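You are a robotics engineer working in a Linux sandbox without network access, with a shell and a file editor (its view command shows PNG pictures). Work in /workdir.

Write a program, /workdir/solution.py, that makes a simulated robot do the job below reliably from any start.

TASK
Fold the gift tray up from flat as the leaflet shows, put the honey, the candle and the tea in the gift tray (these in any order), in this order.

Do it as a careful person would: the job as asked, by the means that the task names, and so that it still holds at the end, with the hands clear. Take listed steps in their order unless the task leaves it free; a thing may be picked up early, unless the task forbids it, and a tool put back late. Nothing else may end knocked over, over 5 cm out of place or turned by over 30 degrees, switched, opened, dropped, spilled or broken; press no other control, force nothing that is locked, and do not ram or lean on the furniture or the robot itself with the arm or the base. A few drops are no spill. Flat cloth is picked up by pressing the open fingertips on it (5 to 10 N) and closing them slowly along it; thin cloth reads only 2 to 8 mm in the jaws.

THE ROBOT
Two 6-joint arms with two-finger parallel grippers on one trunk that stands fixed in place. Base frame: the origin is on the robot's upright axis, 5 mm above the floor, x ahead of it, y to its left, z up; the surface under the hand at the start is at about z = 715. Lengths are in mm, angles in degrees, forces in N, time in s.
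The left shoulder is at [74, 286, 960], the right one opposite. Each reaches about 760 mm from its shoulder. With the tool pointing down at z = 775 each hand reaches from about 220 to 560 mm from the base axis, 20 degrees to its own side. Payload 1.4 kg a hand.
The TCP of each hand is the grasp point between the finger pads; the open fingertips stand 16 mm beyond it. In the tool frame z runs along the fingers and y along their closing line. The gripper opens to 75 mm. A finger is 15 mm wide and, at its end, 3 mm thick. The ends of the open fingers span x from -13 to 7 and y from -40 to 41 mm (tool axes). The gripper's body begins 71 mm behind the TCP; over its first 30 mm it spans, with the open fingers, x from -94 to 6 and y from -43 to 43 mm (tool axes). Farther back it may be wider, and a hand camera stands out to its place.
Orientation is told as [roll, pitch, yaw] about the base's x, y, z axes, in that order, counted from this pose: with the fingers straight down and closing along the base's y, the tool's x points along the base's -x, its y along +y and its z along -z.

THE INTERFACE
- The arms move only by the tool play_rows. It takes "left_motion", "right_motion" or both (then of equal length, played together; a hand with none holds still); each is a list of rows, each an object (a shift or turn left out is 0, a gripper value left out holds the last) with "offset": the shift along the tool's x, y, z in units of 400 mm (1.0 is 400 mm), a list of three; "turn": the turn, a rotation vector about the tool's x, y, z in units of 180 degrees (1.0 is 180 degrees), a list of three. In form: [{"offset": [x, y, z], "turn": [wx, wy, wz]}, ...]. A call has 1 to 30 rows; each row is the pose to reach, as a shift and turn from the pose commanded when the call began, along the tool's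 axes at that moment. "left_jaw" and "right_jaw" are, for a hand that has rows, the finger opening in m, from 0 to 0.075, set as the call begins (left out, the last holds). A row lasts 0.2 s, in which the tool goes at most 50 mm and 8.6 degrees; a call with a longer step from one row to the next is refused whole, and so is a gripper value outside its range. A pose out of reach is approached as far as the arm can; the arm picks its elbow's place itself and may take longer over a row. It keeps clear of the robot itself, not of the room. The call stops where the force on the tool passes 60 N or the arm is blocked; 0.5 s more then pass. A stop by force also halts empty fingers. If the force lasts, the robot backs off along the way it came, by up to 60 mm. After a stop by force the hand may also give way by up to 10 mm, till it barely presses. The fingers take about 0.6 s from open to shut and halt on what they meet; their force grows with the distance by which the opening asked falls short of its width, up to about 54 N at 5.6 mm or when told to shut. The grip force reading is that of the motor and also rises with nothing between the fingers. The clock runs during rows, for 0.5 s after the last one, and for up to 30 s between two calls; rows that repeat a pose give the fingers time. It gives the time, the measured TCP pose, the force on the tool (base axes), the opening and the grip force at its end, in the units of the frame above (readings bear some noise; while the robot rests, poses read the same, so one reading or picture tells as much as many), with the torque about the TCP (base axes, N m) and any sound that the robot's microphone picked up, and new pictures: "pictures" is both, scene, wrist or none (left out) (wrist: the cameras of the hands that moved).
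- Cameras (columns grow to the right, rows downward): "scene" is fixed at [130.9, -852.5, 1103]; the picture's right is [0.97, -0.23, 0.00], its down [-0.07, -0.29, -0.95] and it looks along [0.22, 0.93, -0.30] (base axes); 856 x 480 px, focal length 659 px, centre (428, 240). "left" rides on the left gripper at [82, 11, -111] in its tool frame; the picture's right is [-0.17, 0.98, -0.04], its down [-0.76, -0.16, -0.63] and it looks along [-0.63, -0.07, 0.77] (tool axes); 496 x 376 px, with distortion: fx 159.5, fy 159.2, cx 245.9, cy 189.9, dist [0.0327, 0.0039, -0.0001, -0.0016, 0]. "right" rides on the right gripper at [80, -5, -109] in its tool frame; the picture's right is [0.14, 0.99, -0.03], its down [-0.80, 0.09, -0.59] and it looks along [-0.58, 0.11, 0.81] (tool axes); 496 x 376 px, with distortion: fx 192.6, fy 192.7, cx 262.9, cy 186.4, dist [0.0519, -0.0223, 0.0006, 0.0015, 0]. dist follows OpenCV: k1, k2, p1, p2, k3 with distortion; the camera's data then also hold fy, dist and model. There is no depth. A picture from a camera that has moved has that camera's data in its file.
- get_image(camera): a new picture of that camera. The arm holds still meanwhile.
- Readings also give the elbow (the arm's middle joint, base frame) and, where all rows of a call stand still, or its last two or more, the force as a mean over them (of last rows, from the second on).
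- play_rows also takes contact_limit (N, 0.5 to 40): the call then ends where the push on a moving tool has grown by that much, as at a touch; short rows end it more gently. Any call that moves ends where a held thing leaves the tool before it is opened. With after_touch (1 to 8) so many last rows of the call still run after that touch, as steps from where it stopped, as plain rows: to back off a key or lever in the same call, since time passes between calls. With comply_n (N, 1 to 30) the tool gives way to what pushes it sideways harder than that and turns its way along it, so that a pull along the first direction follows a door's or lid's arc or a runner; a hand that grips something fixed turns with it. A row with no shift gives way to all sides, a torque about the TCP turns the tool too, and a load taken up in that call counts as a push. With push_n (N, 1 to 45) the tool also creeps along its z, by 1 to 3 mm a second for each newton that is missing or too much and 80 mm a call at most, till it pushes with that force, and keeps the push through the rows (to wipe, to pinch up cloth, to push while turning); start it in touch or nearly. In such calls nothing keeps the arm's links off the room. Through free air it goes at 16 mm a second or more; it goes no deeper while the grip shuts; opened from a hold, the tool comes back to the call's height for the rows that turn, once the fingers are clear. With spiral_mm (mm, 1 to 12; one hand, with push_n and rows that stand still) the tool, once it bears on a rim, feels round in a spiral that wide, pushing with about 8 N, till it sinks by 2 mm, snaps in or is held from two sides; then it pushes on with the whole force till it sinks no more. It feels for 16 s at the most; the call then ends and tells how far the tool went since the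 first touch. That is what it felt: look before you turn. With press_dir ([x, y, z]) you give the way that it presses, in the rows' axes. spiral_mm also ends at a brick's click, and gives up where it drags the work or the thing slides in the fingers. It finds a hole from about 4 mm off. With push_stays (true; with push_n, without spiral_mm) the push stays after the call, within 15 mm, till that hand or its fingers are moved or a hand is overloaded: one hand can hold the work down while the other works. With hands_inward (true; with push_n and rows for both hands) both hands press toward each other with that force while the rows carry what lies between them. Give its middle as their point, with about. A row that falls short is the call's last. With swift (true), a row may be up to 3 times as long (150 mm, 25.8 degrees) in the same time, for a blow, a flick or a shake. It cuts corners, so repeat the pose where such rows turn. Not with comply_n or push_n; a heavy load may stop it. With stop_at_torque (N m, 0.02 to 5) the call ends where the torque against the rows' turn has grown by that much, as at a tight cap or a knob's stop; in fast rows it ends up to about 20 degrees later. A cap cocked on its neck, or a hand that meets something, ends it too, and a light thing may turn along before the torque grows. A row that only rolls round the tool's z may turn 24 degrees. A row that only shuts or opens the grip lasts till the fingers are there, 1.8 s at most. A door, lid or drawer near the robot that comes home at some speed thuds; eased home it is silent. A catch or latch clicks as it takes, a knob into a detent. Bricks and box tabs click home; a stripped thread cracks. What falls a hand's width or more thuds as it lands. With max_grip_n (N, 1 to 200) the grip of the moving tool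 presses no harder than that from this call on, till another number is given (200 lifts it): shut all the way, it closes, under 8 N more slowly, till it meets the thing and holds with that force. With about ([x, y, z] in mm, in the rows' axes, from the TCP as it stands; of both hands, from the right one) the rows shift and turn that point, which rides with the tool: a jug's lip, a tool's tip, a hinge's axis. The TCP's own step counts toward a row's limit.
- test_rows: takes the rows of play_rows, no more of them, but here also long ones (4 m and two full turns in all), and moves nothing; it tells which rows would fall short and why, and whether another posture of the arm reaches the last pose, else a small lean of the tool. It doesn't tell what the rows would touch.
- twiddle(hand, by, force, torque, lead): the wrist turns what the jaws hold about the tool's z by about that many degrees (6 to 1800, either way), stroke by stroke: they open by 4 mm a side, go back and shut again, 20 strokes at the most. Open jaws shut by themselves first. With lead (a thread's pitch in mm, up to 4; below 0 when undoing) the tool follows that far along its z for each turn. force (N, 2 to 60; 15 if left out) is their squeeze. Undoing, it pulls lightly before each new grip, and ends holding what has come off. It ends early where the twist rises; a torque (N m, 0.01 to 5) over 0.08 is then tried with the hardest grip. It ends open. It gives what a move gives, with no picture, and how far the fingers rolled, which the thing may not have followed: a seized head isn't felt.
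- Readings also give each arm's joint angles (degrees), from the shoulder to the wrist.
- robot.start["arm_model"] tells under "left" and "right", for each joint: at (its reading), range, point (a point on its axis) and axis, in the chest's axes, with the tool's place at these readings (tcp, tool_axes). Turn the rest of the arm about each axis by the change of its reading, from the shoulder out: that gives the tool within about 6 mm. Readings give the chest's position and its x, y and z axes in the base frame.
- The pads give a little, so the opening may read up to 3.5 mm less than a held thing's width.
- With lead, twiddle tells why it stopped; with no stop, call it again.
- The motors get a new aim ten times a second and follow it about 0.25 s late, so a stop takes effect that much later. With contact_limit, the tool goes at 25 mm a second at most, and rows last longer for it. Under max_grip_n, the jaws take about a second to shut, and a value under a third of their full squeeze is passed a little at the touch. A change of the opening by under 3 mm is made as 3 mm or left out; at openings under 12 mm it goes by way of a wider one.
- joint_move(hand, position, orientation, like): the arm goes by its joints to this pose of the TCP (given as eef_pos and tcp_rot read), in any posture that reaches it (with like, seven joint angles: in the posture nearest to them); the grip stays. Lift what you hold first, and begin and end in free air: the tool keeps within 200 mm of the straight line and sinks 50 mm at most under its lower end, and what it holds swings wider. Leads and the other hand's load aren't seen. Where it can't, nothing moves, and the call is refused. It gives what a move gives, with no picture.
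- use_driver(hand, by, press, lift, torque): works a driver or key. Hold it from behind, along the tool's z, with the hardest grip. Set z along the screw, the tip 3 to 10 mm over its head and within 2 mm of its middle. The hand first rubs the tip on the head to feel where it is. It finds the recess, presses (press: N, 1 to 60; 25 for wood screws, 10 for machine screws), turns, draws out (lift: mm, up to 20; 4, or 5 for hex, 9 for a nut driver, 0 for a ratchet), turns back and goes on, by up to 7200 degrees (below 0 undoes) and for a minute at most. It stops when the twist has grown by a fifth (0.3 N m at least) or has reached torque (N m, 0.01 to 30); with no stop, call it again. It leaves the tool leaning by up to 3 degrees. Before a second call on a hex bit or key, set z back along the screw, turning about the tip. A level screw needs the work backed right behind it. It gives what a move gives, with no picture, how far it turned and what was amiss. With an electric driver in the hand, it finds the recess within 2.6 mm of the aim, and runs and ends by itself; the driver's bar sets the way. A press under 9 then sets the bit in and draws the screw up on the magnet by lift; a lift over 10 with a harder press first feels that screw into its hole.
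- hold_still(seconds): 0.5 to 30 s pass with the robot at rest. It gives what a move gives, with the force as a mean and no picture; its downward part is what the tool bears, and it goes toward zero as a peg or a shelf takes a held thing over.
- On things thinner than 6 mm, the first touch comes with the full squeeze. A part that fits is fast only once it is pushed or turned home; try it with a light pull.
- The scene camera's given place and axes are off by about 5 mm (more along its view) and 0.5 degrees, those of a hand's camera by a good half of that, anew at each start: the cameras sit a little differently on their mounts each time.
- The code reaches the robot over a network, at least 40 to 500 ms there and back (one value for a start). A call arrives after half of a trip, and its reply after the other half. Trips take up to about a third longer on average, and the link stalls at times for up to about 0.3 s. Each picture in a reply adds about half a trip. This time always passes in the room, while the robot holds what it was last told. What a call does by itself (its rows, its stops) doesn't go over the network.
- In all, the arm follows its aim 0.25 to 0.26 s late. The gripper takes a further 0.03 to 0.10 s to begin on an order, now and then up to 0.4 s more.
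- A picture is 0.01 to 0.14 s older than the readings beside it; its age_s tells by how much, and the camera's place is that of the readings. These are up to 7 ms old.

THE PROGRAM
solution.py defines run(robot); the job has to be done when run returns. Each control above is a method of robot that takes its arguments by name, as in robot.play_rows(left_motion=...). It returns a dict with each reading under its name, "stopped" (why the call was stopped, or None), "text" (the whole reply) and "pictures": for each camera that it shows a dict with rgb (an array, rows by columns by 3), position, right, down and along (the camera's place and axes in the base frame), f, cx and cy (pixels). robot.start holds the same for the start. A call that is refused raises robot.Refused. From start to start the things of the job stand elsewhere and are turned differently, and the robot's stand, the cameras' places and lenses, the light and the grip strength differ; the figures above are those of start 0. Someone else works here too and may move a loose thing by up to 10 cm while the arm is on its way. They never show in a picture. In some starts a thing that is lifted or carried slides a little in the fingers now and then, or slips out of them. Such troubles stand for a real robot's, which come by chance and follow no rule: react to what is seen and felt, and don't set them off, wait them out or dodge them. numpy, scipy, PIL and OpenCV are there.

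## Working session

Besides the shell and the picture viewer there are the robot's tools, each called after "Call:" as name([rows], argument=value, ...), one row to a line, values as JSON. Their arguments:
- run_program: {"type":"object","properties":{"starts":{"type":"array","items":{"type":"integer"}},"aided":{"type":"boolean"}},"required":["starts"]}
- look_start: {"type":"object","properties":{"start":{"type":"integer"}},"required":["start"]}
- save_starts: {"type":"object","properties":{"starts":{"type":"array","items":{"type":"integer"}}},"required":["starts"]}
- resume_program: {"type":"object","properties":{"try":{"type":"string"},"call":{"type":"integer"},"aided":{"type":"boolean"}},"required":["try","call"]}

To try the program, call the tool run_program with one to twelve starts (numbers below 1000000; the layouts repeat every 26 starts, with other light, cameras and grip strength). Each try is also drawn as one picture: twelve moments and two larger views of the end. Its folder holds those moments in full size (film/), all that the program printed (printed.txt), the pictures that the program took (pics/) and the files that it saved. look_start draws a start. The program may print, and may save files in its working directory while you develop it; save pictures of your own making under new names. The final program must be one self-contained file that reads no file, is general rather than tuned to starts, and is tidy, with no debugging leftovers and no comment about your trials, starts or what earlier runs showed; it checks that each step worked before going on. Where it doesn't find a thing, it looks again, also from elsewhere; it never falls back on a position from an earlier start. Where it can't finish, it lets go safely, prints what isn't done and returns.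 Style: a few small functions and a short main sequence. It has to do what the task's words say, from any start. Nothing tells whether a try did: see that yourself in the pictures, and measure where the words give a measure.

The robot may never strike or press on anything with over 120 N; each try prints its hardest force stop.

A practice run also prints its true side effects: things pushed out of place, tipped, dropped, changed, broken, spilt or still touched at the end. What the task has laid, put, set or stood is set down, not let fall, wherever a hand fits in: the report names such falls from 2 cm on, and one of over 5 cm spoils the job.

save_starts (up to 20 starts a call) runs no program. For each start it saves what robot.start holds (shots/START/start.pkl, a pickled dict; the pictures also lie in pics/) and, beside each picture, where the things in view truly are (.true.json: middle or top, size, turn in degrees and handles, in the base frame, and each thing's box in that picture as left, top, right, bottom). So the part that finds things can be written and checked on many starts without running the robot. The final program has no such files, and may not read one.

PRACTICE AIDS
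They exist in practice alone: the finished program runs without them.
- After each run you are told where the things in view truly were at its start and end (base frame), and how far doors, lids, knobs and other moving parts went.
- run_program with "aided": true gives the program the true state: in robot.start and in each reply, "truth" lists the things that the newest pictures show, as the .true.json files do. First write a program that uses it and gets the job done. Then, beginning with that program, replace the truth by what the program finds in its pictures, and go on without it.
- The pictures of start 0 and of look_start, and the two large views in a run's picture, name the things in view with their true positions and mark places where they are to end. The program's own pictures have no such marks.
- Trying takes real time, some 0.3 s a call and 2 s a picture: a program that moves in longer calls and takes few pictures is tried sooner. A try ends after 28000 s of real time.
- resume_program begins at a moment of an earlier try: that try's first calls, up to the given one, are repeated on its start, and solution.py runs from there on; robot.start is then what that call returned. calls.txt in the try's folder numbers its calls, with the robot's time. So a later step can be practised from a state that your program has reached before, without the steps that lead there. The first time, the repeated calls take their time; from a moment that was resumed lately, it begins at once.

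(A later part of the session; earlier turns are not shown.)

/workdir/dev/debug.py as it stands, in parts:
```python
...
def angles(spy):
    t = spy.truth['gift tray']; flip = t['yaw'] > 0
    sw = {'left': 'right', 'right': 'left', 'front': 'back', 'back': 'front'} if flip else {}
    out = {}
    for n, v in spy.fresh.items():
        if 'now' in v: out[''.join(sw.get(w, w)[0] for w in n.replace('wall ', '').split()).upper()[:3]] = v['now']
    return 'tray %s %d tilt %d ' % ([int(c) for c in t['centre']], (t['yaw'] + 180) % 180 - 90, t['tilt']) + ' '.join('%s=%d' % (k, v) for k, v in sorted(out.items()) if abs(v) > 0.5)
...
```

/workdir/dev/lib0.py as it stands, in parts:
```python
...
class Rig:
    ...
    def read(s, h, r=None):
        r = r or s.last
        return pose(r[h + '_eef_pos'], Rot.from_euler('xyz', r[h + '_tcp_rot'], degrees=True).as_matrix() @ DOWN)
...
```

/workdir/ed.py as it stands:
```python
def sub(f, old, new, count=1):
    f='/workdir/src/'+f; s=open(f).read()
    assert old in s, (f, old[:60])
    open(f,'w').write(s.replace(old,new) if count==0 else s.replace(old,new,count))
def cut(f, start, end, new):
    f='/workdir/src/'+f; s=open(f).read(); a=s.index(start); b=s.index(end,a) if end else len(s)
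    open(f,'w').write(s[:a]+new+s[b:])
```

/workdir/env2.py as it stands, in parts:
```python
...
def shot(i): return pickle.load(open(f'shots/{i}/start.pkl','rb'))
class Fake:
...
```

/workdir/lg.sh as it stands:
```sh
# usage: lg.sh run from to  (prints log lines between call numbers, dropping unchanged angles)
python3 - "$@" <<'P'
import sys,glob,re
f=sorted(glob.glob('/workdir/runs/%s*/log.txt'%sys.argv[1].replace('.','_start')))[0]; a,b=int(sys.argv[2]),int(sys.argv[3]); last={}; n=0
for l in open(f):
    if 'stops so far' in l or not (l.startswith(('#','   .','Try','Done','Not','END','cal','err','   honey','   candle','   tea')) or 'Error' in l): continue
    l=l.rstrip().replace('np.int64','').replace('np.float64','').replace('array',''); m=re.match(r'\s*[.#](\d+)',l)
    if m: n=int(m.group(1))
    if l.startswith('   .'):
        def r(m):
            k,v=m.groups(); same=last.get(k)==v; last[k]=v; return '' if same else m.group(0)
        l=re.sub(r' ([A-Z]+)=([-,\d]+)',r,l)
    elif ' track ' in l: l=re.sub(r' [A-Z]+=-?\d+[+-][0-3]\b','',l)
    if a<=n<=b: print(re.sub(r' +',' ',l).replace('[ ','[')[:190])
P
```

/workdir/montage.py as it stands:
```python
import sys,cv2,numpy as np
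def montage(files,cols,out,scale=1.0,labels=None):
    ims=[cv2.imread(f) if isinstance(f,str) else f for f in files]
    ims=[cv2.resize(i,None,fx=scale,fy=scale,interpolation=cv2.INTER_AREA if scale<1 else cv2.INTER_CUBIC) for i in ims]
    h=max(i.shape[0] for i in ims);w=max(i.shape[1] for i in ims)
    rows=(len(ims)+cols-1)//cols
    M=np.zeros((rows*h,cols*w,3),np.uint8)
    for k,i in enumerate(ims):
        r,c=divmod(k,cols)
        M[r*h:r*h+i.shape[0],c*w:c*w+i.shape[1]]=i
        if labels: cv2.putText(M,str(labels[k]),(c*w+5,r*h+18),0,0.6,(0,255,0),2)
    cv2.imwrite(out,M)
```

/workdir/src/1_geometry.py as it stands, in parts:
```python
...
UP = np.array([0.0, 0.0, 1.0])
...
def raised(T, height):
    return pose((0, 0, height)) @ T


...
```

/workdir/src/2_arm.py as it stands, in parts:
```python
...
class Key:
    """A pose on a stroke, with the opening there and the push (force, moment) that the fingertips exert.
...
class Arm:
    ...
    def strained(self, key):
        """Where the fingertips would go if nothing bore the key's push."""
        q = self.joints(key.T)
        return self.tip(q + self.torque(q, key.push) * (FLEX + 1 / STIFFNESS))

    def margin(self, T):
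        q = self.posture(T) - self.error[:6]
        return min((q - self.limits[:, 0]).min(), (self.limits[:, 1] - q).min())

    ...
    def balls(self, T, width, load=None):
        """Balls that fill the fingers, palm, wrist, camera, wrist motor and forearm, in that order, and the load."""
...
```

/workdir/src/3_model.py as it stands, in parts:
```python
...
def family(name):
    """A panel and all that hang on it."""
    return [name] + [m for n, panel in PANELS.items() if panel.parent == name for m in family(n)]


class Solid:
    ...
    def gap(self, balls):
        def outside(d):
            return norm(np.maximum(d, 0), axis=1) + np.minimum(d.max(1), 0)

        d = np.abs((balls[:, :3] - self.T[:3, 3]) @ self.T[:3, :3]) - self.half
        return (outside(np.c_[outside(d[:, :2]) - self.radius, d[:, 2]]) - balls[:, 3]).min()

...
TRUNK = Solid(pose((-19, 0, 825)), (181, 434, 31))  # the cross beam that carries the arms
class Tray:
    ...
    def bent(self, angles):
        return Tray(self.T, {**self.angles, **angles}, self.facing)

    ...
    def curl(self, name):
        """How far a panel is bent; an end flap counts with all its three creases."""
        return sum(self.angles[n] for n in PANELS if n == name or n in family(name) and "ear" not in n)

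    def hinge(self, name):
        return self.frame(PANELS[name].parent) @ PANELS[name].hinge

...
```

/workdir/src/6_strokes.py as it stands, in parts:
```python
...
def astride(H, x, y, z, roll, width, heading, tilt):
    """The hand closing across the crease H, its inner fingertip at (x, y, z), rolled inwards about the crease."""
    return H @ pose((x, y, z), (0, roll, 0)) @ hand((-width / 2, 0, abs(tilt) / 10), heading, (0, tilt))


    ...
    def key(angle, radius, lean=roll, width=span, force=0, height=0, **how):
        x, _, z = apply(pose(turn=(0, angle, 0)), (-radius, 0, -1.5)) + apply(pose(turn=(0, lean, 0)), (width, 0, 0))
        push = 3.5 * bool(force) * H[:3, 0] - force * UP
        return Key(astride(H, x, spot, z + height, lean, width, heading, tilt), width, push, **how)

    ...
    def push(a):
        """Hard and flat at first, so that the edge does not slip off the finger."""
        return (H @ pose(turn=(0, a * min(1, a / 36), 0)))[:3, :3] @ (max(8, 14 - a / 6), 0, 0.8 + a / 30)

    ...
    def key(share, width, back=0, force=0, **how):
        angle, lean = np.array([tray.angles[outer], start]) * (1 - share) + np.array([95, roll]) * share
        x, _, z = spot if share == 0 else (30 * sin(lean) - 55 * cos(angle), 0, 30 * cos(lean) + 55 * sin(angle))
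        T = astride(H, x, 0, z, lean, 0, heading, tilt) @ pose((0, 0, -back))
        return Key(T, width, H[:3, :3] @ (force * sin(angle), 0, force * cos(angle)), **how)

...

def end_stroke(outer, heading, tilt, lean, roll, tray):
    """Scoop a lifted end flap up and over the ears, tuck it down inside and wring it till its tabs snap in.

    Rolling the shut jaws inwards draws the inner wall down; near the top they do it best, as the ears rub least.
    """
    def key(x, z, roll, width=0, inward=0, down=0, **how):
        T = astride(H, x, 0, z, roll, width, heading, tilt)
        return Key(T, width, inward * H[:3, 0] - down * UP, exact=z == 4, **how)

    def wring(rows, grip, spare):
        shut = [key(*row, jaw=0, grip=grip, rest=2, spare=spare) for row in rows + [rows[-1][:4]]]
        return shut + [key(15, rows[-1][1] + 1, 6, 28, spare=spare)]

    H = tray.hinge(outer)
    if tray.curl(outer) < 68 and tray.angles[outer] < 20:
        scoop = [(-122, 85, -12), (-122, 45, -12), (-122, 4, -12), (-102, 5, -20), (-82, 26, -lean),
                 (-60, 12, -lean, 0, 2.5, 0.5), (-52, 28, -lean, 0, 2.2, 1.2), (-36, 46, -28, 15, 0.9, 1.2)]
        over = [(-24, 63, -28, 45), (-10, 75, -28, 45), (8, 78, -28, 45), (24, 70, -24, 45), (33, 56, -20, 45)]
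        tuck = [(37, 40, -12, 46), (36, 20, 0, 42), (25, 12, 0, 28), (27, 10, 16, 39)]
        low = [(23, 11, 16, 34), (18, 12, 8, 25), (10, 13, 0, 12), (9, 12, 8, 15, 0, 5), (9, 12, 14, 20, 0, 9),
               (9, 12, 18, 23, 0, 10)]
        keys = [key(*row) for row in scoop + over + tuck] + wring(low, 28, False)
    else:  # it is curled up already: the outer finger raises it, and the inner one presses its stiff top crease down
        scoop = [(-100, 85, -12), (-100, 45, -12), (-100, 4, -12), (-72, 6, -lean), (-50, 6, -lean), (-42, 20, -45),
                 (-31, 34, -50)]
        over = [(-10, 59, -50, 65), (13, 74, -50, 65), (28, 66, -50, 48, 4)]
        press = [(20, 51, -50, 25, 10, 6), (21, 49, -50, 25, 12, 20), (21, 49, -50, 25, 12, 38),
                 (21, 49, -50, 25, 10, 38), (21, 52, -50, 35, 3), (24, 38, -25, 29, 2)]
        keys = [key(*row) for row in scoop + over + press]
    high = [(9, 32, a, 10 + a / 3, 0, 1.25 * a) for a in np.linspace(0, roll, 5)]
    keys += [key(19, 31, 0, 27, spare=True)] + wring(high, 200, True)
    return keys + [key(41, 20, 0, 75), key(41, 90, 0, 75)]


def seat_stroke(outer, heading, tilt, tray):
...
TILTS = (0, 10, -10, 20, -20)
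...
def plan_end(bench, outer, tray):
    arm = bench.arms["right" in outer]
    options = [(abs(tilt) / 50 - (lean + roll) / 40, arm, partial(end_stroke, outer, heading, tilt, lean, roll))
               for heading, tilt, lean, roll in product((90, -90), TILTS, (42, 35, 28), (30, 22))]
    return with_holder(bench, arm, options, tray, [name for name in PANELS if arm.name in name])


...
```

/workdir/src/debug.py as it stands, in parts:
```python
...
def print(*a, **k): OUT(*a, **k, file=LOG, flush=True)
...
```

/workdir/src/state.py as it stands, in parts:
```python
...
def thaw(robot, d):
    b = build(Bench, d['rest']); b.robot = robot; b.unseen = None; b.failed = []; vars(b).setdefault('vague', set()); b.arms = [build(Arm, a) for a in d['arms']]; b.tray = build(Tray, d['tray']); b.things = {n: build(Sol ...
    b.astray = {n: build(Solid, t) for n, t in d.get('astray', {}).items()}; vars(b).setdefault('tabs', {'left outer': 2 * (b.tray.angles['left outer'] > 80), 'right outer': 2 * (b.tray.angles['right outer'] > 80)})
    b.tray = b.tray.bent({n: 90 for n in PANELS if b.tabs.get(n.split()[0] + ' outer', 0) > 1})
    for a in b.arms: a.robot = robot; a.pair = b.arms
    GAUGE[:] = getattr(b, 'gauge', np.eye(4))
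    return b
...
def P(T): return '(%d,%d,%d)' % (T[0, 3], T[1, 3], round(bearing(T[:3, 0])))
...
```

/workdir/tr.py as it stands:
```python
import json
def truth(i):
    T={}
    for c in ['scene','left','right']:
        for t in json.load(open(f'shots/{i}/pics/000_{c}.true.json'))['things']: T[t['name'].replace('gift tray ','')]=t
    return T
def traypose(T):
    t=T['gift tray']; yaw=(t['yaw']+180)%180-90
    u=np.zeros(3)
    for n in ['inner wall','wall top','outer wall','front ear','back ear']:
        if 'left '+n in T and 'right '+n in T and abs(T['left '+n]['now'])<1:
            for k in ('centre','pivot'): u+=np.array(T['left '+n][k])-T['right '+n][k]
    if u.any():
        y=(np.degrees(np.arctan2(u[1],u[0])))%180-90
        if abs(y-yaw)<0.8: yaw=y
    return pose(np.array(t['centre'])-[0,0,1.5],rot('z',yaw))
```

```bash
cd /workdir && cat src/8_pack.py src/9_main.py; cat c10.py; cat tst.sh; cat dev/exp_again.py; cat mk.sh; cat lq.sh; sed -n '/^def end_stroke/,/^def seat_stroke/p' src_bak_2200/6_strokes.py; sed -n '/^def plan_end/,/^def plan_seat/p' src_bak_2200/6_strokes.py
```

```text
# ---------------------------------------------------------------- packing

GRIPS = {"honey": 20, "candle": 20, "tea": 3}
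SLANTS = (0, -15, 15, -30, 30, -40, -50, -58)
BERTHS = np.array([(-24, 56), (-24, -56), (24, 0)])


def pick_stroke(bench, name, heading, tilt, slack):
    """Take an item by its sides, a little below its top, and lift it."""
    item = bench.things[name]
    footing, height = item.footing(), np.ptp(item.corners()[:, 2])
    T = footing @ pose((0, 0, max(22, height - 22)), (0, 0, heading)) @ hand((0, 0, 0), 0, (tilt, 0)) @ pose((3, 0, 14))
    width = np.ptp(item.corners() @ T[:3, 1])
    wide, before = min(75, width + slack), T @ pose((0, 0, -45))
    return [Key(raised(before, 40), wide), Key(before, wide), Key(T, wide, exact=True),
            Key(raised(before, 40), width, grip=GRIPS[name], load=item.moved(inv(T) @ item.T))]


def put_stroke(held, spot, heading, tray):
    """Set the item of the key held down in the tray, press it lightly on the base and let go."""
    hold = inv(held.load.moved(held.T @ held.load.T).footing()) @ held.T
    T = tray.T @ pose((*spot, 3), (0, 0, heading + 90 - bearing(hold[:3, 1]))) @ hold
    width, wide, shut = held.width, min(75, held.width + 16), dict(jaw=held.jaw, grip=held.grip, load=held.load)
    return [Key(raised(T, 75), width, **shut), Key(raised(T, 40), width, rest=0, **shut),
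            Key(raised(T, 16), width, exact=True, **shut), Key(raised(T, -2), width, -2 * UP, speed=25, rest=2, **shut),
            Key(raised(T, -2), wide, rest=3), Key(raised(T, 30), wide, rest=0, speed=40), Key(raised(T, 80), wide)]


def plan_put(bench, name, arm, held):
    shifts = [(0, 0), (10, 0), (-10, 0), (0, 8), (0, -8), (0, 25), (0, -25), (48, 0), (-48, 0)]
    options = [(norm(shift) / 80, arm, partial(put_stroke, held, berth + shift, heading))
               for berth, shift, heading in product(BERTHS, shifts, range(-135, 136, 15))
               if (np.abs(berth + shift) < (36, 70)).all()]
    return bench.choose(options, bench.tray, [name])[2](bench.tray)


def plan_pick(bench, name):
    """The best hold on an item, judged by taking it and by putting it in the tray."""
    def transfer(arm, heading, tilt, slack, _):
        keys = pick_stroke(bench, name, heading, tilt, slack)
        hold = arm, tilt, 0 if item.round() else heading
        if hold not in puts and arm.margin(keys[-1].T) >= 0:
            puts[hold] = plan_put(bench, name, arm, keys[-1])
        return keys + puts.get(hold, [])

    item, options, puts = bench.things[name], [], {}
    for arm, heading, tilt, slack in product(bench.arms, range(0, 360, 15 if item.round() else 90), SLANTS, (34, 18)):
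        width = pick_stroke(bench, name, heading, tilt, slack)[-1].width
        cost = abs(tilt) / 100 + width / 50 + 9 * (width > 62) - slack / 80 + distance(arm.foot, item.T) / 2000
        options.append((cost, arm, partial(transfer, arm, heading, tilt, slack)))
    return bench.choose(options, bench.tray, [name])


def refit(bench, view, name):
    """Refit an item to the view; if it is not where it was thought to be, it has gone astray."""
    item = bench.things.pop(name)
    fitted, error = fit_item([item_evidence(view, item, bench.things.values())], item, False)
    if error < 0.2 and distance(item.T, fitted.T) < 25:
        bench.things[name] = fitted
        bench.vague.discard(name)
    else:
        bench.astray[name] = item


def round_up(bench):
    """Find the items that have gone astray, looking first where they were last."""
    for name, item in list(bench.astray.items()):
        arm = min(bench.arms, key=lambda arm: distance(arm.foot, item.T))
        bench.park(bench.other(arm))
        with suppress(Setback):
            inspect(bench, arm)
        views = [bench.view(arm.name)]
        for heading, aside in ((30, 40), (-30, -40)):
            bench.hover(arm, np.r_[item.T[:2, 3] + (0, aside), bench.tray.T[2, 3]], 170, heading)
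            views.append(bench.view(arm.name))
        bench.things[name] = search(bench, item, views)
        del bench.astray[name]


def take(bench, name):
    """Pick an item up; gives the arm and the keys that it went through."""
    clearance, arm, stroke = plan_pick(bench, name)
    if clearance < -TIGHT:
        raise Setback("there is no room to take the " + name)
    bench.park(bench.other(arm))
    bench.release(arm)
    bench.travel(arm, stroke(bench.tray)[0])
    for stage in (slice(0, 2), slice(1, 3)):
        refit(bench, bench.view(arm.name, near=bench.things[name]), name)
        if bench.astray:
            raise Setback("the %s has moved" % name)
        keys = stroke(bench.tray)[:4]
        if bench.choose([(0, arm, stroke)], bench.tray, [name])[0] < min(0, clearance - 0.1):
            raise Setback("the %s needs another hold" % name)
        arm.follow(keys[stage])
    bench.astray[name] = bench.things.pop(name)
    keys[-1].jaw = arm.close_on(keys[-1])
    arm.follow(keys[-1:])
    if arm.squeeze < 0.8:
        raise Setback("the %s is not in the jaws" % name)
    return arm, keys


def carry(bench, name):
    """Take one item to the tray and see that it, and all that were there, are in it."""
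    arm, pick = take(bench, name)
    held = pick[-1]
    try:
        bench.travel(arm, plan_put(bench, name, arm, held)[0])
        track(bench, arm, load=held.load)
        put = plan_put(bench, name, arm, held)
        bench.travel(arm, put[0])
    except Setback:
        bench.astray[name] = held.load.moved(arm.here() @ held.load.T)
        if arm.squeeze > 0.8:  # set it back where it stood
            bench.travel(arm, held)
            arm.follow([Key(pick[-2].T, held.jaw, grip=held.grip)] + pick[-2::-1])
        raise
    arm.follow(put[1:4])
    bench.astray[name] = held.load.moved(raised(put[3].T, 2) @ held.load.T)
    arm.follow(put[4:])
    bench.things[name] = bench.astray.pop(name)
    inspect(bench, arm)
    view = bench.view(arm.name)
    for packed in [name for name in GRIPS if name not in unpacked(bench)]:
        refit(bench, view, packed)


def unpacked(bench):
    def inside(item):
        return (np.abs(apply(inv(bench.tray.T), item.T[:3, 3])[:2]) < (54, 82)).all()

    return [name for name in GRIPS if name in bench.astray or not inside(bench.things[name])]


def pack_next(bench):
    """Of the items that stand free, take the one that needs the most tilt: it needs the most room in the tray."""
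    def rank(name):
        clearance, _, stroke = plan_pick(bench, name)
        return min(clearance, 0.5), round(stroke(bench.tray)[0].T[2, 2], 2)

    round_up(bench)
    if unpacked(bench):
        carry(bench, max(unpacked(bench), key=rank))


def pack(bench):
    repeat(bench, partial(pack_next, bench), lambda: not unpacked(bench), 12, "put all three items in the tray")


# ---------------------------------------------------------------- the job

def withdraw(bench):
    """Take both hands clear of the work."""
    for arm in sorted(bench.arms, key=lambda arm: arm.push.any()) * 2:
        with suppress(Setback, bench.robot.Refused):
            bench.recover()
            bench.park(arm)


def run(robot):
    bench = Bench(robot)
    try:
        repeat(bench, partial(survey, bench), lambda: bench.brink is not None, 3, "find the tray and the three items")
        fold_tray(bench)
        pack(bench)
        print("Done: the tray is folded and the honey, the candle and the tea stand in it.")
    except GivenUp as step:
        print("Not done: could not %s; the steps after it are left undone." % step)
    withdraw(bench)
exec(open('env2.py').read())
for i in eval(sys.argv[1]):
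    b=thaw(Fake(shot(i)), pickle.load(open('/tmp/folded_%d.pkl'%i,'rb'))); print(i,P(b.tray.T),end=' ')
    for o,A in product(('left outer','right outer'),((0,30,0),(52,33,78))):
        tray=b.tray.bent(dict(zip(family(o),A))); p=plan_end(b,o,tray)
        print('|',' '.join('%.1f'%c for c,_,_ in p), *p[-1][2].args[2:],end=' ')
    print()
(cat dev/exp_again.py; echo "DX, DZ = $2, $3") > dev/e.py; sh mk.sh 0 $1 dev/e.py
_astride = astride
def astride(H, x, y, z, *a): return _astride(H, x + DX, y, z + DZ * (z > 8), *a)
def experiment(b):
    outer = 'right outer' if b.tray.curl('right outer') > 10 and b.tray.angles['right outer'] < 72 else 'left outer'
    try: work(b, plan_end, outer)
    except Setback as e: print('Trying', e)
# usage: mk.sh [HELP(0/1)] [RESUME] [experiment file] ; mk.sh final
cd /workdir
cat src/[1-9]_*.py > solution.py
[ "$1" = final ] && exit
printf '\n\nHELP = %s; RESUME = "%s"\n' "${1:-0}" "$2" >> solution.py
cat src/state.py src/debug.py $3 >> solution.py
python3 -c "import solution"
sh lg.sh $1 $2 ${3:-9999} | sed -E 's/ \([-0-9,]+\)//; s/ err / /; s/ [LR][FB]E=[0-9]+//g; s/\.[0-9] / /g; s/\.[0-9]$//; s/; the commanded.*//; s/ [lr] \[/ [/' | cut -c1-110
def end_stroke(outer, heading, tilt, lean, tray):
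    """Scoop a lifted end flap up and over the ears, tuck it down inside and squeeze it till its tabs snap in."""
    def key(x, z, roll, width=0, force=0, down=0, **how):
        push = H[:3, :3] @ (-x, 0, -z) * force / np.hypot(x, z) - down * UP  # force is towards the crease
        return Key(astride(H, x, 0, z, roll, width, heading, tilt), width, push, exact=z == 4, **how)

    H = tray.hinge(outer)
    if tray.curl(outer) < 68 and tray.angles[outer] < 20:
        scoop = [(-122, 85, -12), (-122, 45, -12), (-122, 4, -12), (-102, 5, -20), (-82, 26, -lean),
                 (-60, 12, -lean, 0, 2.5), (-52, 28, -lean, 0, 2.5), (-36, 46, -28, 15, 1.5)]
        over = [(-24, 63, -28, 45), (-10, 75, -28, 45), (8, 78, -28, 45), (24, 70, -24, 45), (33, 56, -20, 45)]
    else:  # it is curled up already: the outer finger has to raise it
        scoop = [(-100, 85, -12), (-100, 45, -12), (-100, 4, -12), (-72, 6, -lean), (-50, 6, -lean), (-42, 20, -45),
                 (-31, 34, -50)]
        over = [(-13, 55, -50, 55), (4, 76, -50, 55), (28, 74, -44, 48), (35, 62, -32, 44), (35, 52, -20, 42)]
    tuck = [(37, 40, -12, 46), (36, 20, 0, 42), (25, 12, 0, 28), (27, 10, 16, 39)]
    squeeze = [(23, 11, 16, 34), (18, 12, 8, 25)]
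    wring = [(10, 13, 0, 12), (9, 12, 8, 15, 0, 5), (9, 12, 14, 20, 0, 9), (9, 12, 18, 23, 0, 10)]
    keys = [key(*k) for k in scoop + over + tuck]
    for clamped in (squeeze + wring, wring[:3]):  # rolling the shut jaws draws the inner wall down
        keys += [key(*k, jaw=0, grip=28, rest=2) for k in clamped + [clamped[-1][:4]]] + [key(15, 13, 6, 28)]
    return keys + [key(41, 14, 0, 75), key(41, 90, 0, 75)]


def seat_stroke(outer, heading, tilt, tray):
def plan_end(bench, outer, tray):
    arm = bench.arms["right" in outer]
    options = [(abs(tilt) / 50 - lean / 40, arm, partial(end_stroke, outer, heading, tilt, lean))
               for heading, tilt, lean in product((90, -90), TILTS, (42, 35, 28))]
    return with_holder(bench, arm, options, tray, [name for name in PANELS if arm.name in name])


def plan_seat(bench, outer, tray):
```

```bash
cd /workdir && cat src/5_bench.py
```

```text
# ---------------------------------------------------------------- the workplace

CUBE = np.array(list(product((1, -1), repeat=3)))
TIGHT = 0.25  # a clearance under this is worth some trouble to avoid


def rest_pose(arm):
    return hand((290, 345 * arm.side, 930), 0)


def towards_foot(arm, T, lean):
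    """A lean of the wrist towards the arm's own foot, which lengthens the reach."""
    way = (arm.foot - T)[:2, 3]
    return lean * way / norm(way)


class Bench:
    """The robot and what it knows of the things on the table."""

    def __init__(self, robot):
        self.robot, self.arms = robot, []
        self.arms += [Arm(robot, name, self.arms) for name in ENDS]
        self.tray, self.things = Tray(pose((380, 0, 720))), {}
        self.tabs = {end + " outer": 0 for end in ENDS}  # how many have clicked into their slots
        self.astray = {}  # items that are no longer where they were last seen
        self.vague = set(GRIPS)  # items that have been seen from afar only
        self.unseen = None  # the arm and panel of a stroke whose outcome has not been looked at
        self.failed = []  # (arm, stroke) that have not worked
        self.brink = None  # an upright plane behind which there surely is table

    def other(self, arm):
        return self.arms[arm is self.arms[0]]

    def clearance(self, arm, keys, tray, skip, rival):
        """How safely the arm passes these keys: 0 is barely, 1 is with ease. skip names what it may touch."""
        first = -1 if keys[-1].push.any() else 0  # a holding hand is in place before the other one comes
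        aims = [(arm.strained(key), key.width) for key in keys[first:] if key.push.any()]
        score = min([arm.margin(key.T) for key in keys] + [arm.margin(T) + 5 for T, _ in aims]) / 8
        if score < 0:
            return score - 5
        passed = [arm.balls(key.T, key.width, key.load) for key in keys]
        A, B = np.vstack(passed[first:] + [arm.balls(*aim) for aim in aims]), np.vstack(passed)
        scores = [1, score, (TRUNK.gap(A) - 12) / 20, ((B[:, 2] - B[:, 3])[B[:, 3] > 4].min() - tray.T[2, 3]) / 8,
                  ((cdist(A[:, :3], rival[:, :3]) - A[:, 3:] - rival[:, 3]).min() - 10) / 20]
        scores += [(thing.gap(B) - 2) / (30 if name in self.vague else 15)
                   for name, thing in self.things.items() if name not in skip]
        return min(scores + [(panel.gap(B) + 3) / 8 for panel in tray.solids(skip)])

    def choose(self, options, tray, skip=(), rival=None):
        """The best of (cost, arm, stroke) as (clearance, arm, stroke); a stroke gives the keys for a tray.

        The other arm is taken to be at rest unless rival gives its balls.
        """
        best, choice = -np.inf, None
        resting = {self.other(arm): arm.balls(rest_pose(arm), 0) for arm in self.arms}
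        for cost, arm, stroke in sorted(options, key=lambda option: option[0]):
            if 1 - cost <= best:
                break
            clearance = self.clearance(arm, stroke(tray), tray, skip, resting[arm] if rival is None else rival)
            failures = sum(a is arm and s.func is stroke.func and str(s.args) == str(stroke.args)
                           for a, s in self.failed)
            merit = clearance - cost - 0.3 * (clearance < TIGHT) - (clearance < 0) - 0.3 * min(failures, 3)
            if merit > best:
                best, choice = merit, (clearance, arm, stroke)
        return choice

    def travel(self, arm, key, skip=()):
        """Go to the key by the joints, by a higher way if the straight one is tight."""
        def track(*stops):
            path = []
            for a, b in zip(stops, stops[1:]):
                n = 1 + int(np.abs((b - a) / (3.5, 3.5, 4, 4, 4, 6)).max())
                path += list(np.linspace(a, b, n + 1)[1:])
            return path[:-1] + [end + share * (([start] + path)[-2] - end) for share in (0.4, 0.1, 0, 0)]

        def higher(q, angle):
            return np.clip(q + (0, -angle, 0, angle, 0, 0), arm.limits[:, 0] + 5, arm.limits[:, 1] - 5)

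        def ease(path):
            keys = [Key(arm.tip(q), key.width, load=key.load) for q in path]
            return self.clearance(arm, keys, self.tray, skip, rival)

        start, end, other = arm.goal, arm.joints(key.T), self.other(arm)
        rival, home = other.balls(other.target(), other.width), arm.joints(rest_pose(arm))
        routes = [track(start, end)] + [track(start, higher(start, a), *via, higher(end, a), end)
                                        for via in ([], [home]) for a in (8, 16, 26)]
        enough = min(0.8, ease([start, end]) - 0.1)
        route = next((r for r in routes if ease(r) >= enough), None) or max(routes, key=ease)
        arm.trim = np.zeros(6)
        arm.play([(q, np.zeros(6)) for q in route], key)

    def release(self, arm):
        """Take the hand off the tray if it is holding it down."""
        if arm.push.any():
            self.send_home(self.other(arm))
            arm.follow([Key(arm.target()), Key(raised(arm.target(), 90), speed=100)])

    def send_home(self, arm):
        if steps(arm.target(), rest_pose(arm), 20, 10) > 1:
            self.travel(arm, Key(rest_pose(arm), arm.width * (arm.width > 1)))

    def park(self, arm):
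        self.release(arm)
        self.send_home(arm)

    def recover(self):
        """After a stop: let go, rise clear and take up a known pose again, the working hand before the holding one."""
        for arm in sorted(self.arms, key=lambda arm: arm not in (self.unseen or ())) * 2:
            if arm.adrift or self.unseen and not arm.push.any() and arm.here()[2, 3] < self.tray.T[2, 3] + 70:
                arm.let_go(self.tray.T[2, 3] + 110)

    def view(self, camera, picture=None, near=None, load=None):
        """What a camera sees now (or saw in picture), with the hands and their load masked."""
        picture = picture or self.robot.get_image(camera=camera)["pictures"][camera]
        T, covers = camera_pose(picture), [TRUNK.corners()]
        for arm in self.arms:
            B = arm.balls(arm.here(), arm.width, load if arm.name == camera else None)
            P = B[:, None, :3] + (1.1 * B[:, None, 3:] + 1.5) * (CUBE @ arm.here()[:3, :3].T)
            parts = np.split(P, (13, 26, 38, 41, 43, 45, 51))
            if arm.name == camera:
                T = arm.eye(arm.q, arm.error)
                del parts[4]
            covers += [np.vstack(part) for part in parts if len(part)]
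        return View(picture, T, covers, self.tops(near))

    def tops(self, near=None):
        """Where the table is to be expected: round the tray, or round the item near."""
        if near:
            return [Solid(pose((*near.T[:2, 3], self.tray.T[2, 3])), (0, 0, 0), 130).corners()]
        return [Solid(self.tray.T, (140, 290, 0)).corners()]

    def tray_evidence(self, view):
        bodies = [thing.corners() for thing in self.things.values()]
        return Evidence(view, view.red, bodies, bodies, ramp(blur(view.yellow + view.green, 3), 0.5, 0.7))

    def hover(self, arm, point, height, heading=0, lean=(0, 0)):
        """Bring the arm's camera over a point, as nearly as it can at this height, heading and lean."""
        def stroke(turn, tilt, extra, _):
            T = hand(point, heading + turn, lean + towards_foot(arm, pose(point), tilt))
            return [Key(raised(pose((*towards_foot(arm, T, 2.5 * tilt), 0)) @ T, height + extra))]

        other = self.other(arm)
        options = [(abs(turn) / 150 + tilt / 80 + extra / 250, arm, partial(stroke, turn, tilt, extra))
                   for turn, tilt, extra in product((0, 25, -25, 50, -50), (0, 10, 20, 30, 45), (0, 40, 90))]
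        self.release(arm)
        clearance, _, best = self.choose(options, self.tray, (), other.balls(other.target(), other.width))
        if clearance < 0:
            raise Setback("there is no room for the %s hand to look" % arm.name)
        self.travel(arm, best(self.tray)[0])
```

```bash
cd /workdir && cat > c12.py <<'E'
exec(open('env2.py').read())
def parts(self, arm, keys, tray, skip, rival):
    first = -1 if keys[-1].push.any() else 0
    aims = [(arm.strained(key), key.width) for key in keys[first:] if key.push.any()]
    m1=min(arm.margin(key.T) for key in keys)/8; m2=min([arm.margin(T) + 5 for T, _ in aims]) / 8
    passed = [arm.balls(key.T, key.width, key.load) for key in keys]
    A, B = np.vstack(passed[first:] + [arm.balls(*aim) for aim in aims]), np.vstack(passed)
    f=lambda A:((cdist(A[:, :3], rival[:, :3]) - A[:, 3:] - rival[:, 3]).min() - 10) / 20
    return 'm %.1f ms %.1f trunk %.1f rival %.1f rivalS %.1f'%(m1,m2,(TRUNK.gap(A) - 12) / 20,f(B),f(A))
for i in eval(sys.argv[1]):
    b=thaw(Fake(shot(i)), pickle.load(open('/tmp/folded_%d.pkl'%i,'rb'))); print(i,P(b.tray.T))
    for o,A in product(('left outer','right outer'),((0,30,0),(52,33,78))):
        tray=b.tray.bent(dict(zip(family(o),A))); p=plan_end(b,o,tray)
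        h=p[0][1]; rival=h.balls(p[0][2](tray)[-1].T,0)
        print('  ',o[0],A[0],' '.join('%.1f'%c for c,_,_ in p), *p[-1][2].args[1:], parts(b,p[1][1],p[1][2](tray),tray,(),rival))
E
time python3 c12.py "(0,8,9,12,17,24)"
```

```text
0 (381,25,0)
   l 0 0.9 0.1 90 0 35 22 m 3.5 ms 5.6 trunk 4.3 rival 0.9 rivalS 0.6
   l 52 0.9 0.2 90 0 28 22 m 3.5 ms 5.1 trunk 2.8 rival 0.9 rivalS 0.6
   r 0 -0.2 0.4 -90 10 35 22 m 4.1 ms 5.9 trunk 2.6 rival -0.2 rivalS -0.2
   r 52 0.9 0.5 -90 0 28 22 m 2.4 ms 4.9 trunk 2.1 rival 0.9 rivalS 0.3
8 (364,68,3)
   l 0 -0.6 1.0 90 -10 42 30 m 4.7 ms 6.1 trunk 1.7 rival -0.6 rivalS -0.6
   l 52 0.9 0.4 90 0 35 22 m 4.2 ms 5.0 trunk 1.8 rival 0.9 rivalS 0.7
   r 0 0.9 -0.7 -90 0 42 22 m 1.4 ms 3.8 trunk 3.7 rival 0.9 rivalS 0.6
   r 52 0.9 -0.2 -90 0 28 22 m 1.4 ms 3.9 trunk 1.5 rival 0.9 rivalS 0.6
9 (383,17,-3)
   l 0 0.9 1.0 90 0 42 22 m 3.4 ms 5.4 trunk 4.5 rival 0.9 rivalS 0.5
   l 52 0.9 1.0 90 0 42 22 m 3.4 ms 5.1 trunk 3.3 rival 0.9 rivalS 0.5
   r 0 0.3 -0.1 -90 20 42 22 m 4.3 ms 4.9 trunk 1.0 rival 0.4 rivalS -0.1
   r 52 0.2 -0.3 -90 0 42 30 m 1.1 ms 4.8 trunk 1.7 rival 0.2 rivalS 0.0
12 (381,18,-1)
   l 0 0.9 1.0 90 0 42 22 m 3.5 ms 5.6 trunk 4.3 rival 0.9 rivalS 0.5
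   l 52 0.9 1.0 90 0 42 22 m 3.5 ms 5.1 trunk 2.8 rival 0.9 rivalS 0.5
   r 0 0.2 -0.9 -90 0 42 30 m 1.3 ms 4.9 trunk 4.2 rival 0.2 rivalS 0.0
   r 52 0.2 -0.9 -90 0 35 30 m 1.3 ms 4.9 trunk 2.1 rival 0.2 rivalS 0.0
17 (392,108,0)
   l 0 -0.4 1.0 90 -10 35 30 m 5.6 ms 6.9 trunk 2.8 rival -0.2 rivalS -0.2
   l 52 -0.4 0.9 90 -10 35 30 m 4.7 ms 5.0 trunk 1.6 rival -0.2 rivalS -0.2
   r 0 0.3 -1.3 -90 10 42 22 m 1.2 ms 2.8 trunk 3.3 rival 0.3 rivalS -1.5
   r 52 0.3 -0.9 -90 20 42 22 m 3.3 ms 4.7 trunk -0.5 rival 0.3 rivalS -1.3
24 (429,-48,-1)
   l 0 0.1 0.8 90 -10 42 22 m 2.4 ms 4.2 trunk 5.0 rival 0.1 rivalS -0.3
   l 52 0.1 0.9 90 -10 35 22 m 2.4 ms 4.2 trunk 2.0 rival 0.1 rivalS -0.3
   r 0 1.0 0.3 -90 0 42 22 m 2.7 ms 4.7 trunk 6.6 rival 1.0 rivalS 0.4
   r 52 1.0 0.4 -90 0 35 22 m 2.7 ms 5.0 trunk 4.8 rival 1.0 rivalS 0.4
real	0m35.606s
user	0m35.271s
sys	0m0.472s
```

```bash
cd /workdir && for r in 107 109 110; do echo == $r; sed -n '/^def end_stroke/,/^def seat_stroke/p' runs/${r}_start41/solution.py | sed -n '/curled up already/,$p'; done; sh lq.sh 110.41 610 | cut -c1-120
```

```text
== 107
== 109
    else:  # it is curled up already: the outer finger raises it, and the inner one presses its stiff top crease down
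        scoop = [(-100, 85, -12), (-100, 45, -12), (-100, 4, -12), (-72, 6, -lean), (-50, 6, -lean), (-42, 20, -45),
                 (-31, 34, -50)]
        over = [(-10, 59, -50, 65), (13, 74, -50, 65), (28, 66, -50, 48, 4)]
        press = [(20, 52, -50, 25, 12, 6), (21, 50, -50, 25, 14, 18), (21, 50, -50, 25, 14, 32),
                 (21, 50, -50, 25, 14, 32), (21, 54, -50, 35, 3), (22, 42, -25, 28, 2)]
        keys = [key(*row) for row in scoop + over + press]
    high = [(9, 34, -4, 12), (9, 34, 4, 12, 0, 12), (9, 34, 12, 12, 0, 20), (9, 34, 20, 14, 0, 28)]
    keys += ([key(17, 34, 0, 26, spare=True)] + wring(high, 200, True)) * 2
    return keys + [key(41, 20, 0, 75), key(41, 90, 0, 75)]


def seat_stroke(outer, heading, tilt, tray):
== 110
    else:  # it is curled up already: the outer finger raises it, and the inner one presses its stiff top crease down
        scoop = [(-100, 85, -12), (-100, 45, -12), (-100, 4, -12), (-72, 6, -lean), (-50, 6, -lean), (-42, 20, -45),
                 (-31, 34, -50)]
        over = [(-10, 59, -50, 65), (13, 74, -50, 65), (28, 66, -50, 48, 4)]
        press = [(20, 51, -50, 25, 10, 6), (21, 49, -50, 25, 12, 20), (21, 49, -50, 25, 12, 38),
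                 (21, 49, -50, 25, 10, 38), (21, 52, -50, 35, 3), (24, 38, -25, 29, 2)]
        keys = [key(*row) for row in scoop + over + press]
    high = [(9, 32, a, 10 + a / 3, 0, 1.25 * a) for a in np.linspace(0, roll, 5)]
    keys += [key(19, 31, 0, 27, spare=True)] + wring(high, 200, True)
    return keys + [key(41, 20, 0, 75), key(41, 90, 0, 75)]


def seat_stroke(outer, heading, tilt, tray):
 .610 [-3 -176 7] [-3 -1 0] F [0 0 1] w 0 g 39
 .611 [-1 -151 10] [-1 2 3] F [-1 -1 2] w 0 g 39
 .612 [0 -145 26] [0 1 1] F [2 0 -2] w 0 g 39
 .613 [-2 -136 38] [-2 -2 -1] F [3 0 -3] w 0 g 38
 .614 [-3 -134 39] [-3 0 0] F [2 0 -2] w 65 g 0
 .615 [0 -110 57] [0 1 2] F [1 -1 -2] w 65 g 0
 .616 [0 -88 59] [0 3 6] F [-2 -6 3] w 48 g 1 RO=90
 .617 [1 -95 43] [1 -3 -4] F [0 -11 5] w 24 g 2 RT=37 RI=83
 .618 [3 -94 39] [3 -3 -6] F [0 -13 22] w 26 g 11 RT=63 RI=91
 .619 [0 -95 38] [0 -5 -7] F [-1 -13 39] w 27 g 17 RO=89 RT=79 RI=87
 .620 [-1 -95 38] [-1 -4 -7] F [0 -12 40] w 27 g 18
#621 TEXT stopped in row 3 (right hand): the force on the tool passed its limit at 60 N (the readings are from
 .621 [-1 -91 20] [0 0 0] F [-1 -1 5] w 36 g 19 RO=87 RI=73
Trying stopped in row 3 (right hand): the force on the tool passed its limit at 60 N (the readings are from af
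END calls 621 time 1209 cpu 2
```

```bash
cd /workdir && cat > /tmp/e.py <<'E'
from ed import *
cut('6_strokes.py','def end_stroke','def seat_stroke','''def end_stroke(outer, heading, tilt, lean, roll, tray):
    """Scoop a lifted end flap up and over the ears, tuck it down inside and wring it till its tabs snap in.

    Rolling the shut jaws inwards draws the inner wall down; near the top they do it best, as the ears rub least.
    """
    def key(x, z, roll, width=0, inward=0, down=0, **how):
        T = astride(H, x, 0, z, roll, width, heading, tilt)
        return Key(T, width, inward * H[:3, 0] - down * UP, exact=z == 4, **how)

    def wring(rows, grip, spare):
        shut = [key(*row, jaw=0, grip=grip, rest=2, spare=spare) for row in rows + [rows[-1][:4]]]
        return shut + [key(15, rows[-1][1] + 1, 6, 28, spare=spare)]

    H = tray.hinge(outer)
    if tray.curl(outer) < 68 and tray.angles[outer] < 20:
        scoop = [(-122, 85, -12), (-122, 45, -12), (-122, 4, -12), (-102, 5, -20), (-82, 26, -lean),
                 (-60, 12, -lean, 0, 2.5, 0.5), (-52, 28, -lean, 0, 2.2, 1.2), (-36, 46, -28, 15, 0.9, 1.2)]
        over = [(-24, 63, -28, 45), (-10, 75, -28, 45), (8, 78, -28, 45), (24, 70, -24, 45), (33, 56, -20, 45)]
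        tuck = [(37, 40, -12, 46), (36, 20, 0, 42), (25, 12, 0, 28), (27, 10, 16, 39)]
        low = [(23, 11, 16, 34), (18, 12, 8, 25), (10, 13, 0, 12), (9, 12, 8, 15, 0, 5), (9, 12, 14, 20, 0, 9),
               (9, 12, 18, 23, 0, 10)]
        keys = [key(*row) for row in scoop + over + tuck] + wring(low, 28, False) + wring(low[2:5], 28, True)
    else:  # it is curled up already: the outer finger raises it, and the inner one presses its stiff top crease down
        scoop = [(-100, 85, -12), (-100, 45, -12), (-100, 4, -12), (-72, 6, -lean), (-50, 6, -lean), (-42, 20, -45),
                 (-31, 34, -50)]
        over = [(-10, 59, -50, 65), (13, 74, -50, 65), (28, 66, -50, 48, 4)]
        press = [(20, 51, -50, 25, 10, 6)] + [(21, 49, -50, 25, 13, down) for down in (20, 36, 36, 15)]
        tuck = [(21, 52, -50, 35, 3), (24, 38, -25, 29, 2), (19, 31, 0, 27)]
        high = [(9, 32, a, 10 + a / 3, 0, 1.25 * a) for a in np.linspace(0, roll, 5)]
        keys = [key(*row) for row in scoop + over + press + tuck] + wring(high, 200, True)
    return keys + [key(41, 17, 0, 75), key(41, 90, 0, 75)]


''')
sub('6_strokes.py','''    options = [(abs(tilt) / 50 - (lean + roll) / 40, arm, partial(end_stroke, outer, heading, tilt, lean, roll))
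               for heading, tilt, lean, roll in product((90, -90), TILTS, (42, 35, 28), (30, 22))]''','''    options = [(abs(tilt) / 50 - lean / 40 - roll / 16, arm, partial(end_stroke, outer, heading, tilt, lean, roll))
               for heading, tilt, lean, roll in product((90, -90), TILTS, (42, 35, 28), (30, 24, 18))]''')
sub('8_pack.py','''            Key(raised(T, -2), wide, rest=3), Key(raised(T, 30), wide, rest=0, speed=40), Key(raised(T, 80), wide)]''','''            Key(raised(T, -2), wide, rest=3), Key(raised(T, 30), wide, rest=0, speed=40),
            Key(raised(T, max(80, 112 + (tray.T - T)[2, 3])), wide)]''')
E
PYTHONPATH=. python3 /tmp/e.py; cat ed.py; sh tst.sh 102_start41/s601 0 0; python3 c10.py "(0,8,9,12,17,24)"
```

```text
def sub(f, old, new, count=1):
    f='/workdir/src/'+f; s=open(f).read()
    assert old in s, (f, old[:60])
    open(f,'w').write(s.replace(old,new) if count==0 else s.replace(old,new,count))
def cut(f, start, end, new):
    f='/workdir/src/'+f; s=open(f).read(); a=s.index(start); b=s.index(end,a) if end else len(s)
    open(f,'w').write(s[:a]+new+s[b:])
0 (381,25,0) | 0.9 0.1 0 35 30 | 0.8 0.2 0 28 24 | 0.8 0.8 20 28 30 | 0.8 0.4 0 28 24 
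8 (364,68,3) | 0.9 1.0 0 35 30 | 0.7 0.4 0 35 24 | 0.6 0.4 20 28 30 | -0.4 -0.7 10 42 30 
9 (383,17,-3) | 0.9 1.0 0 42 30 | 0.2 0.8 0 42 30 | 0.8 0.3 20 35 30 | 0.2 -0.3 0 42 30 
12 (381,18,-1) | 0.9 1.0 0 42 30 | 0.2 0.8 0 42 30 | 1.0 -0.9 0 42 30 | 0.2 -0.9 0 35 30 
17 (392,108,0) | 0.7 1.0 -10 35 30 | -0.4 0.9 -10 35 30 | 0.4 0.4 20 35 30 | -0.0 -0.4 10 42 24 
24 (429,-48,-1) | 0.7 0.9 0 42 30 | 1.0 0.6 0 42 18 | 1.0 0.3 0 42 30 | 0.8 0.4 0 35 24 
```

Call:
resume_program(try="102_start41", call=601, aided=true)

```text
start 41: the program ran to its end; ended at 1231 s after 34 calls; force stops 0; side effects: gift is still touched; picture: runs/111_start41/film.png
truly, at the start (base frame, mm): gift tray middle [394.0, 14.0, 712.0], turned 54.0 degrees; honey middle [486.0, 307.0, 742.0], turned 12.0 degrees; gift tray inside top [391.0, 17.0, 714.0], turned 54.0 degrees; candle middle [384.0, -331.0, 744.0], turned 59.0 degrees; tea middle [428.0, -244.0, 746.0], turned 23.0 degrees; gift tray back wall middle [319.0, 69.0, 712.0], turned to 0.0 degrees (shut 90.0, open 0.0); gift tray right back ear middle [396.0, 173.0, 712.0], turned to 0.0 degrees (shut 90.0, open 0.0); gift tray right outer wall middle [471.0, 119.0, 712.0], turned to 0.0 degrees (shut 90.0, open 0.0); gift tray left back ear middle [243.0, -36.0, 712.0], turned to 0.0 degrees (shut 90.0, open 0.0); gift tray right wall top middle [488.0, 143.0, 712.0], turned to 0.0 degrees (shut 90.0, open 0.0); gift tray left outer wall middle [317.0, -91.0, 712.0], turned to 0.0 degrees (shut 90.0, open 0.0); gift tray left inner wall middle [282.0, -138.0, 712.0], turned to 0.0 degrees (shut 90.0, open 0.0); gift tray right inner wall middle [506.0, 167.0, 712.0], turned to 0.0 degrees (shut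 90.0, open 0.0); gift tray left wall top middle [299.0, -115.0, 712.0], turned to 0.0 degrees (shut 90.0, open 0.0); gift tray front wall middle [469.0, -41.0, 712.0], turned to 0.0 degrees (shut 90.0, open 0.0); gift tray left front ear middle [391.0, -144.0, 712.0], turned to 0.0 degrees (shut 90.0, open 0.0)
truly, at the end (base frame, mm): gift tray middle [353.0, 73.0, 712.0], turned 87.0 degrees; honey middle [486.0, 307.0, 742.0], turned 12.0 degrees; gift tray inside top [349.0, 74.0, 714.0], turned 87.0 degrees; candle middle [384.0, -331.0, 744.0], turned 59.0 degrees; tea middle [428.0, -244.0, 746.0], turned 23.0 degrees; gift tray right inner wall middle [358.0, 170.0, 740.0], turned to 96.9 degrees (shut 90.0, open 0.0); gift tray right outer wall middle [358.0, 177.0, 739.0], turned to 89.5 degrees (shut 90.0, open 0.0); gift tray right wall top middle [358.0, 173.0, 766.0], turned to 82.2 degrees (shut 90.0, open 0.0); gift tray back wall middle [287.0, 76.0, 739.0], turned to 90.4 degrees (shut 90.0, open 0.0); gift tray left inner wall middle [348.0, -36.0, 765.0], turned to 79.0 degrees (shut 90.0, open 0.0); gift tray front wall middle [420.0, 70.0, 739.0], turned to 89.2 degrees (shut 90.0, open 0.0); gift tray left wall top middle [347.0, -62.0, 758.0], turned to 40.0 degrees (shut 90.0, open 0.0); gift tray left front ear middle [386.0, -30.0, 738.0], turned to 86.7 degrees (shut 90.0, open 0.0); gift tray left back ear middle [312.0, -26.0, 737.0], turned to 87.6 degrees (shut 90.0, open 0.0); gift tray left outer wall middle [348.0, -46.0, 733.0], turned to 52.1 degrees (shut 90.0, open 0.0); leaflet middle [703.0, -13.0, 831.0], turned -106.0 degrees
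truly, parts that move: gift tray back wall turns from 90 (shut) to 0 (open) degrees: 0 at the start, 0 to 90.4 on the way, 90.4 at the end; gift tray right back ear turns from 90 (shut) to 0 (open) degrees: 0 at the start, 0 to 0 on the way, 0 at the end; gift tray right outer wall turns from 90 (shut) to 0 (open) degrees: 0 at the start, 0 to 89.5 on the way, 89.5 at the end; gift tray left back ear turns from 90 (shut) to 0 (open) degrees: 0 at the start, 0 to 90 on the way, 87.6 at the end; gift tray right wall top turns from 90 (shut) to 0 (open) degrees: 0 at the start, 0 to 82.2 on the way, 82.2 at the end; gift tray left outer wall turns from 90 (shut) to 0 (open) degrees: 0 at the start, 0 to 90.5 on the way, 52.1 at the end; gift tray left inner wall turns from 90 (shut) to 0 (open) degrees: 0 at the start, 0 to 120.4 on the way, 79 at the end; gift tray right inner wall turns from 90 (shut) to 0 (open) degrees: 0 at the start, 0 to 96.9 on the way, 96.9 at the end
END calls 635 time 1230.8 cpu 3
```

```bash
cd /workdir && sh lq.sh 111.41 616 | cut -c1-120; sh tst.sh 102_start41/s601 0 4
```

```text
 .616 [0 -88 56] [0 3 7] F [-3 -5 2] w 48 g 1 RO=90
 .617 [1 -95 41] [1 -4 -2] F [-3 -12 7] w 24 g 2 RT=39 RI=86
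 .618 [3 -94 40] [4 -4 -1] F [0 -17 23] w 26 g 10 RT=61 RI=90
 .619 [1 -95 38] [1 -4 -3] F [-1 -15 39] w 27 g 17 RT=78 RI=88
 .620 [1 -95 37] [1 -4 -3] F [-1 -15 39] w 27 g 18
 .621 [4 -93 36] [4 -3 -5] F [-2 -15 10] w 27 g 18 RT=77 RI=89
 .622 [1 -95 36] [1 -1 -4] F [1 -2 -4] w 32 g 1 RO=85 RT=43 RI=79
 .623 [-1 -90 37] [-1 3 4] F [-2 -5 2] w 29 g 0 RO=90
 .624 [0 -95 35] [0 3 2] F [-3 -3 0] w 26 g 1 RO=85 RT=49 RI=93
 .625 [1 -100 35] [1 -1 2] F [2 3 -2] w 8 g 9 RO=90 RT=58 RI=120
 .626 [1 -98 37] [1 2 3] F [-1 -6 8] w 8 g 58 RT=59
 .627 [2 -98 39] [2 3 4] F [-4 -8 14] w 9 g 58 RT=60 RI=118
 .628 [2 -98 40] [2 4 5] F [-3 -8 20] w 11 g 58 RT=66 RI=113
 .629 [2 -99 41] [2 3 5] F [-1 -7 27] w 12 g 57 RT=72 RI=107
 .630 [-1 -103 38] [-1 -1 2] F [3 -2 -2] w 12 g 57 RT=71 RI=109
 .631 [1 -98 42] [1 4 6] F [3 4 0] w 27 g 0 RO=84 RT=49 RI=89
 .632 [2 -99 26] [2 1 7] F [2 3 -1] w 75 g 0 RO=52 RT=40 RI=79
 .633 [2 -98 96] [2 2 4] F [0 0 -1] w 75 g 0
 .634 [-2 -83 129] [-2 -1 -1] F [-5 -4 0] w 0 g 38
#635 track d[1 1 -0.2] 2 tilt0 BW=89+4 LT=82+8 LI=96-7-6-7 RT=40+21 RI=79-18
END calls 635 time 1230 cpu 3
```

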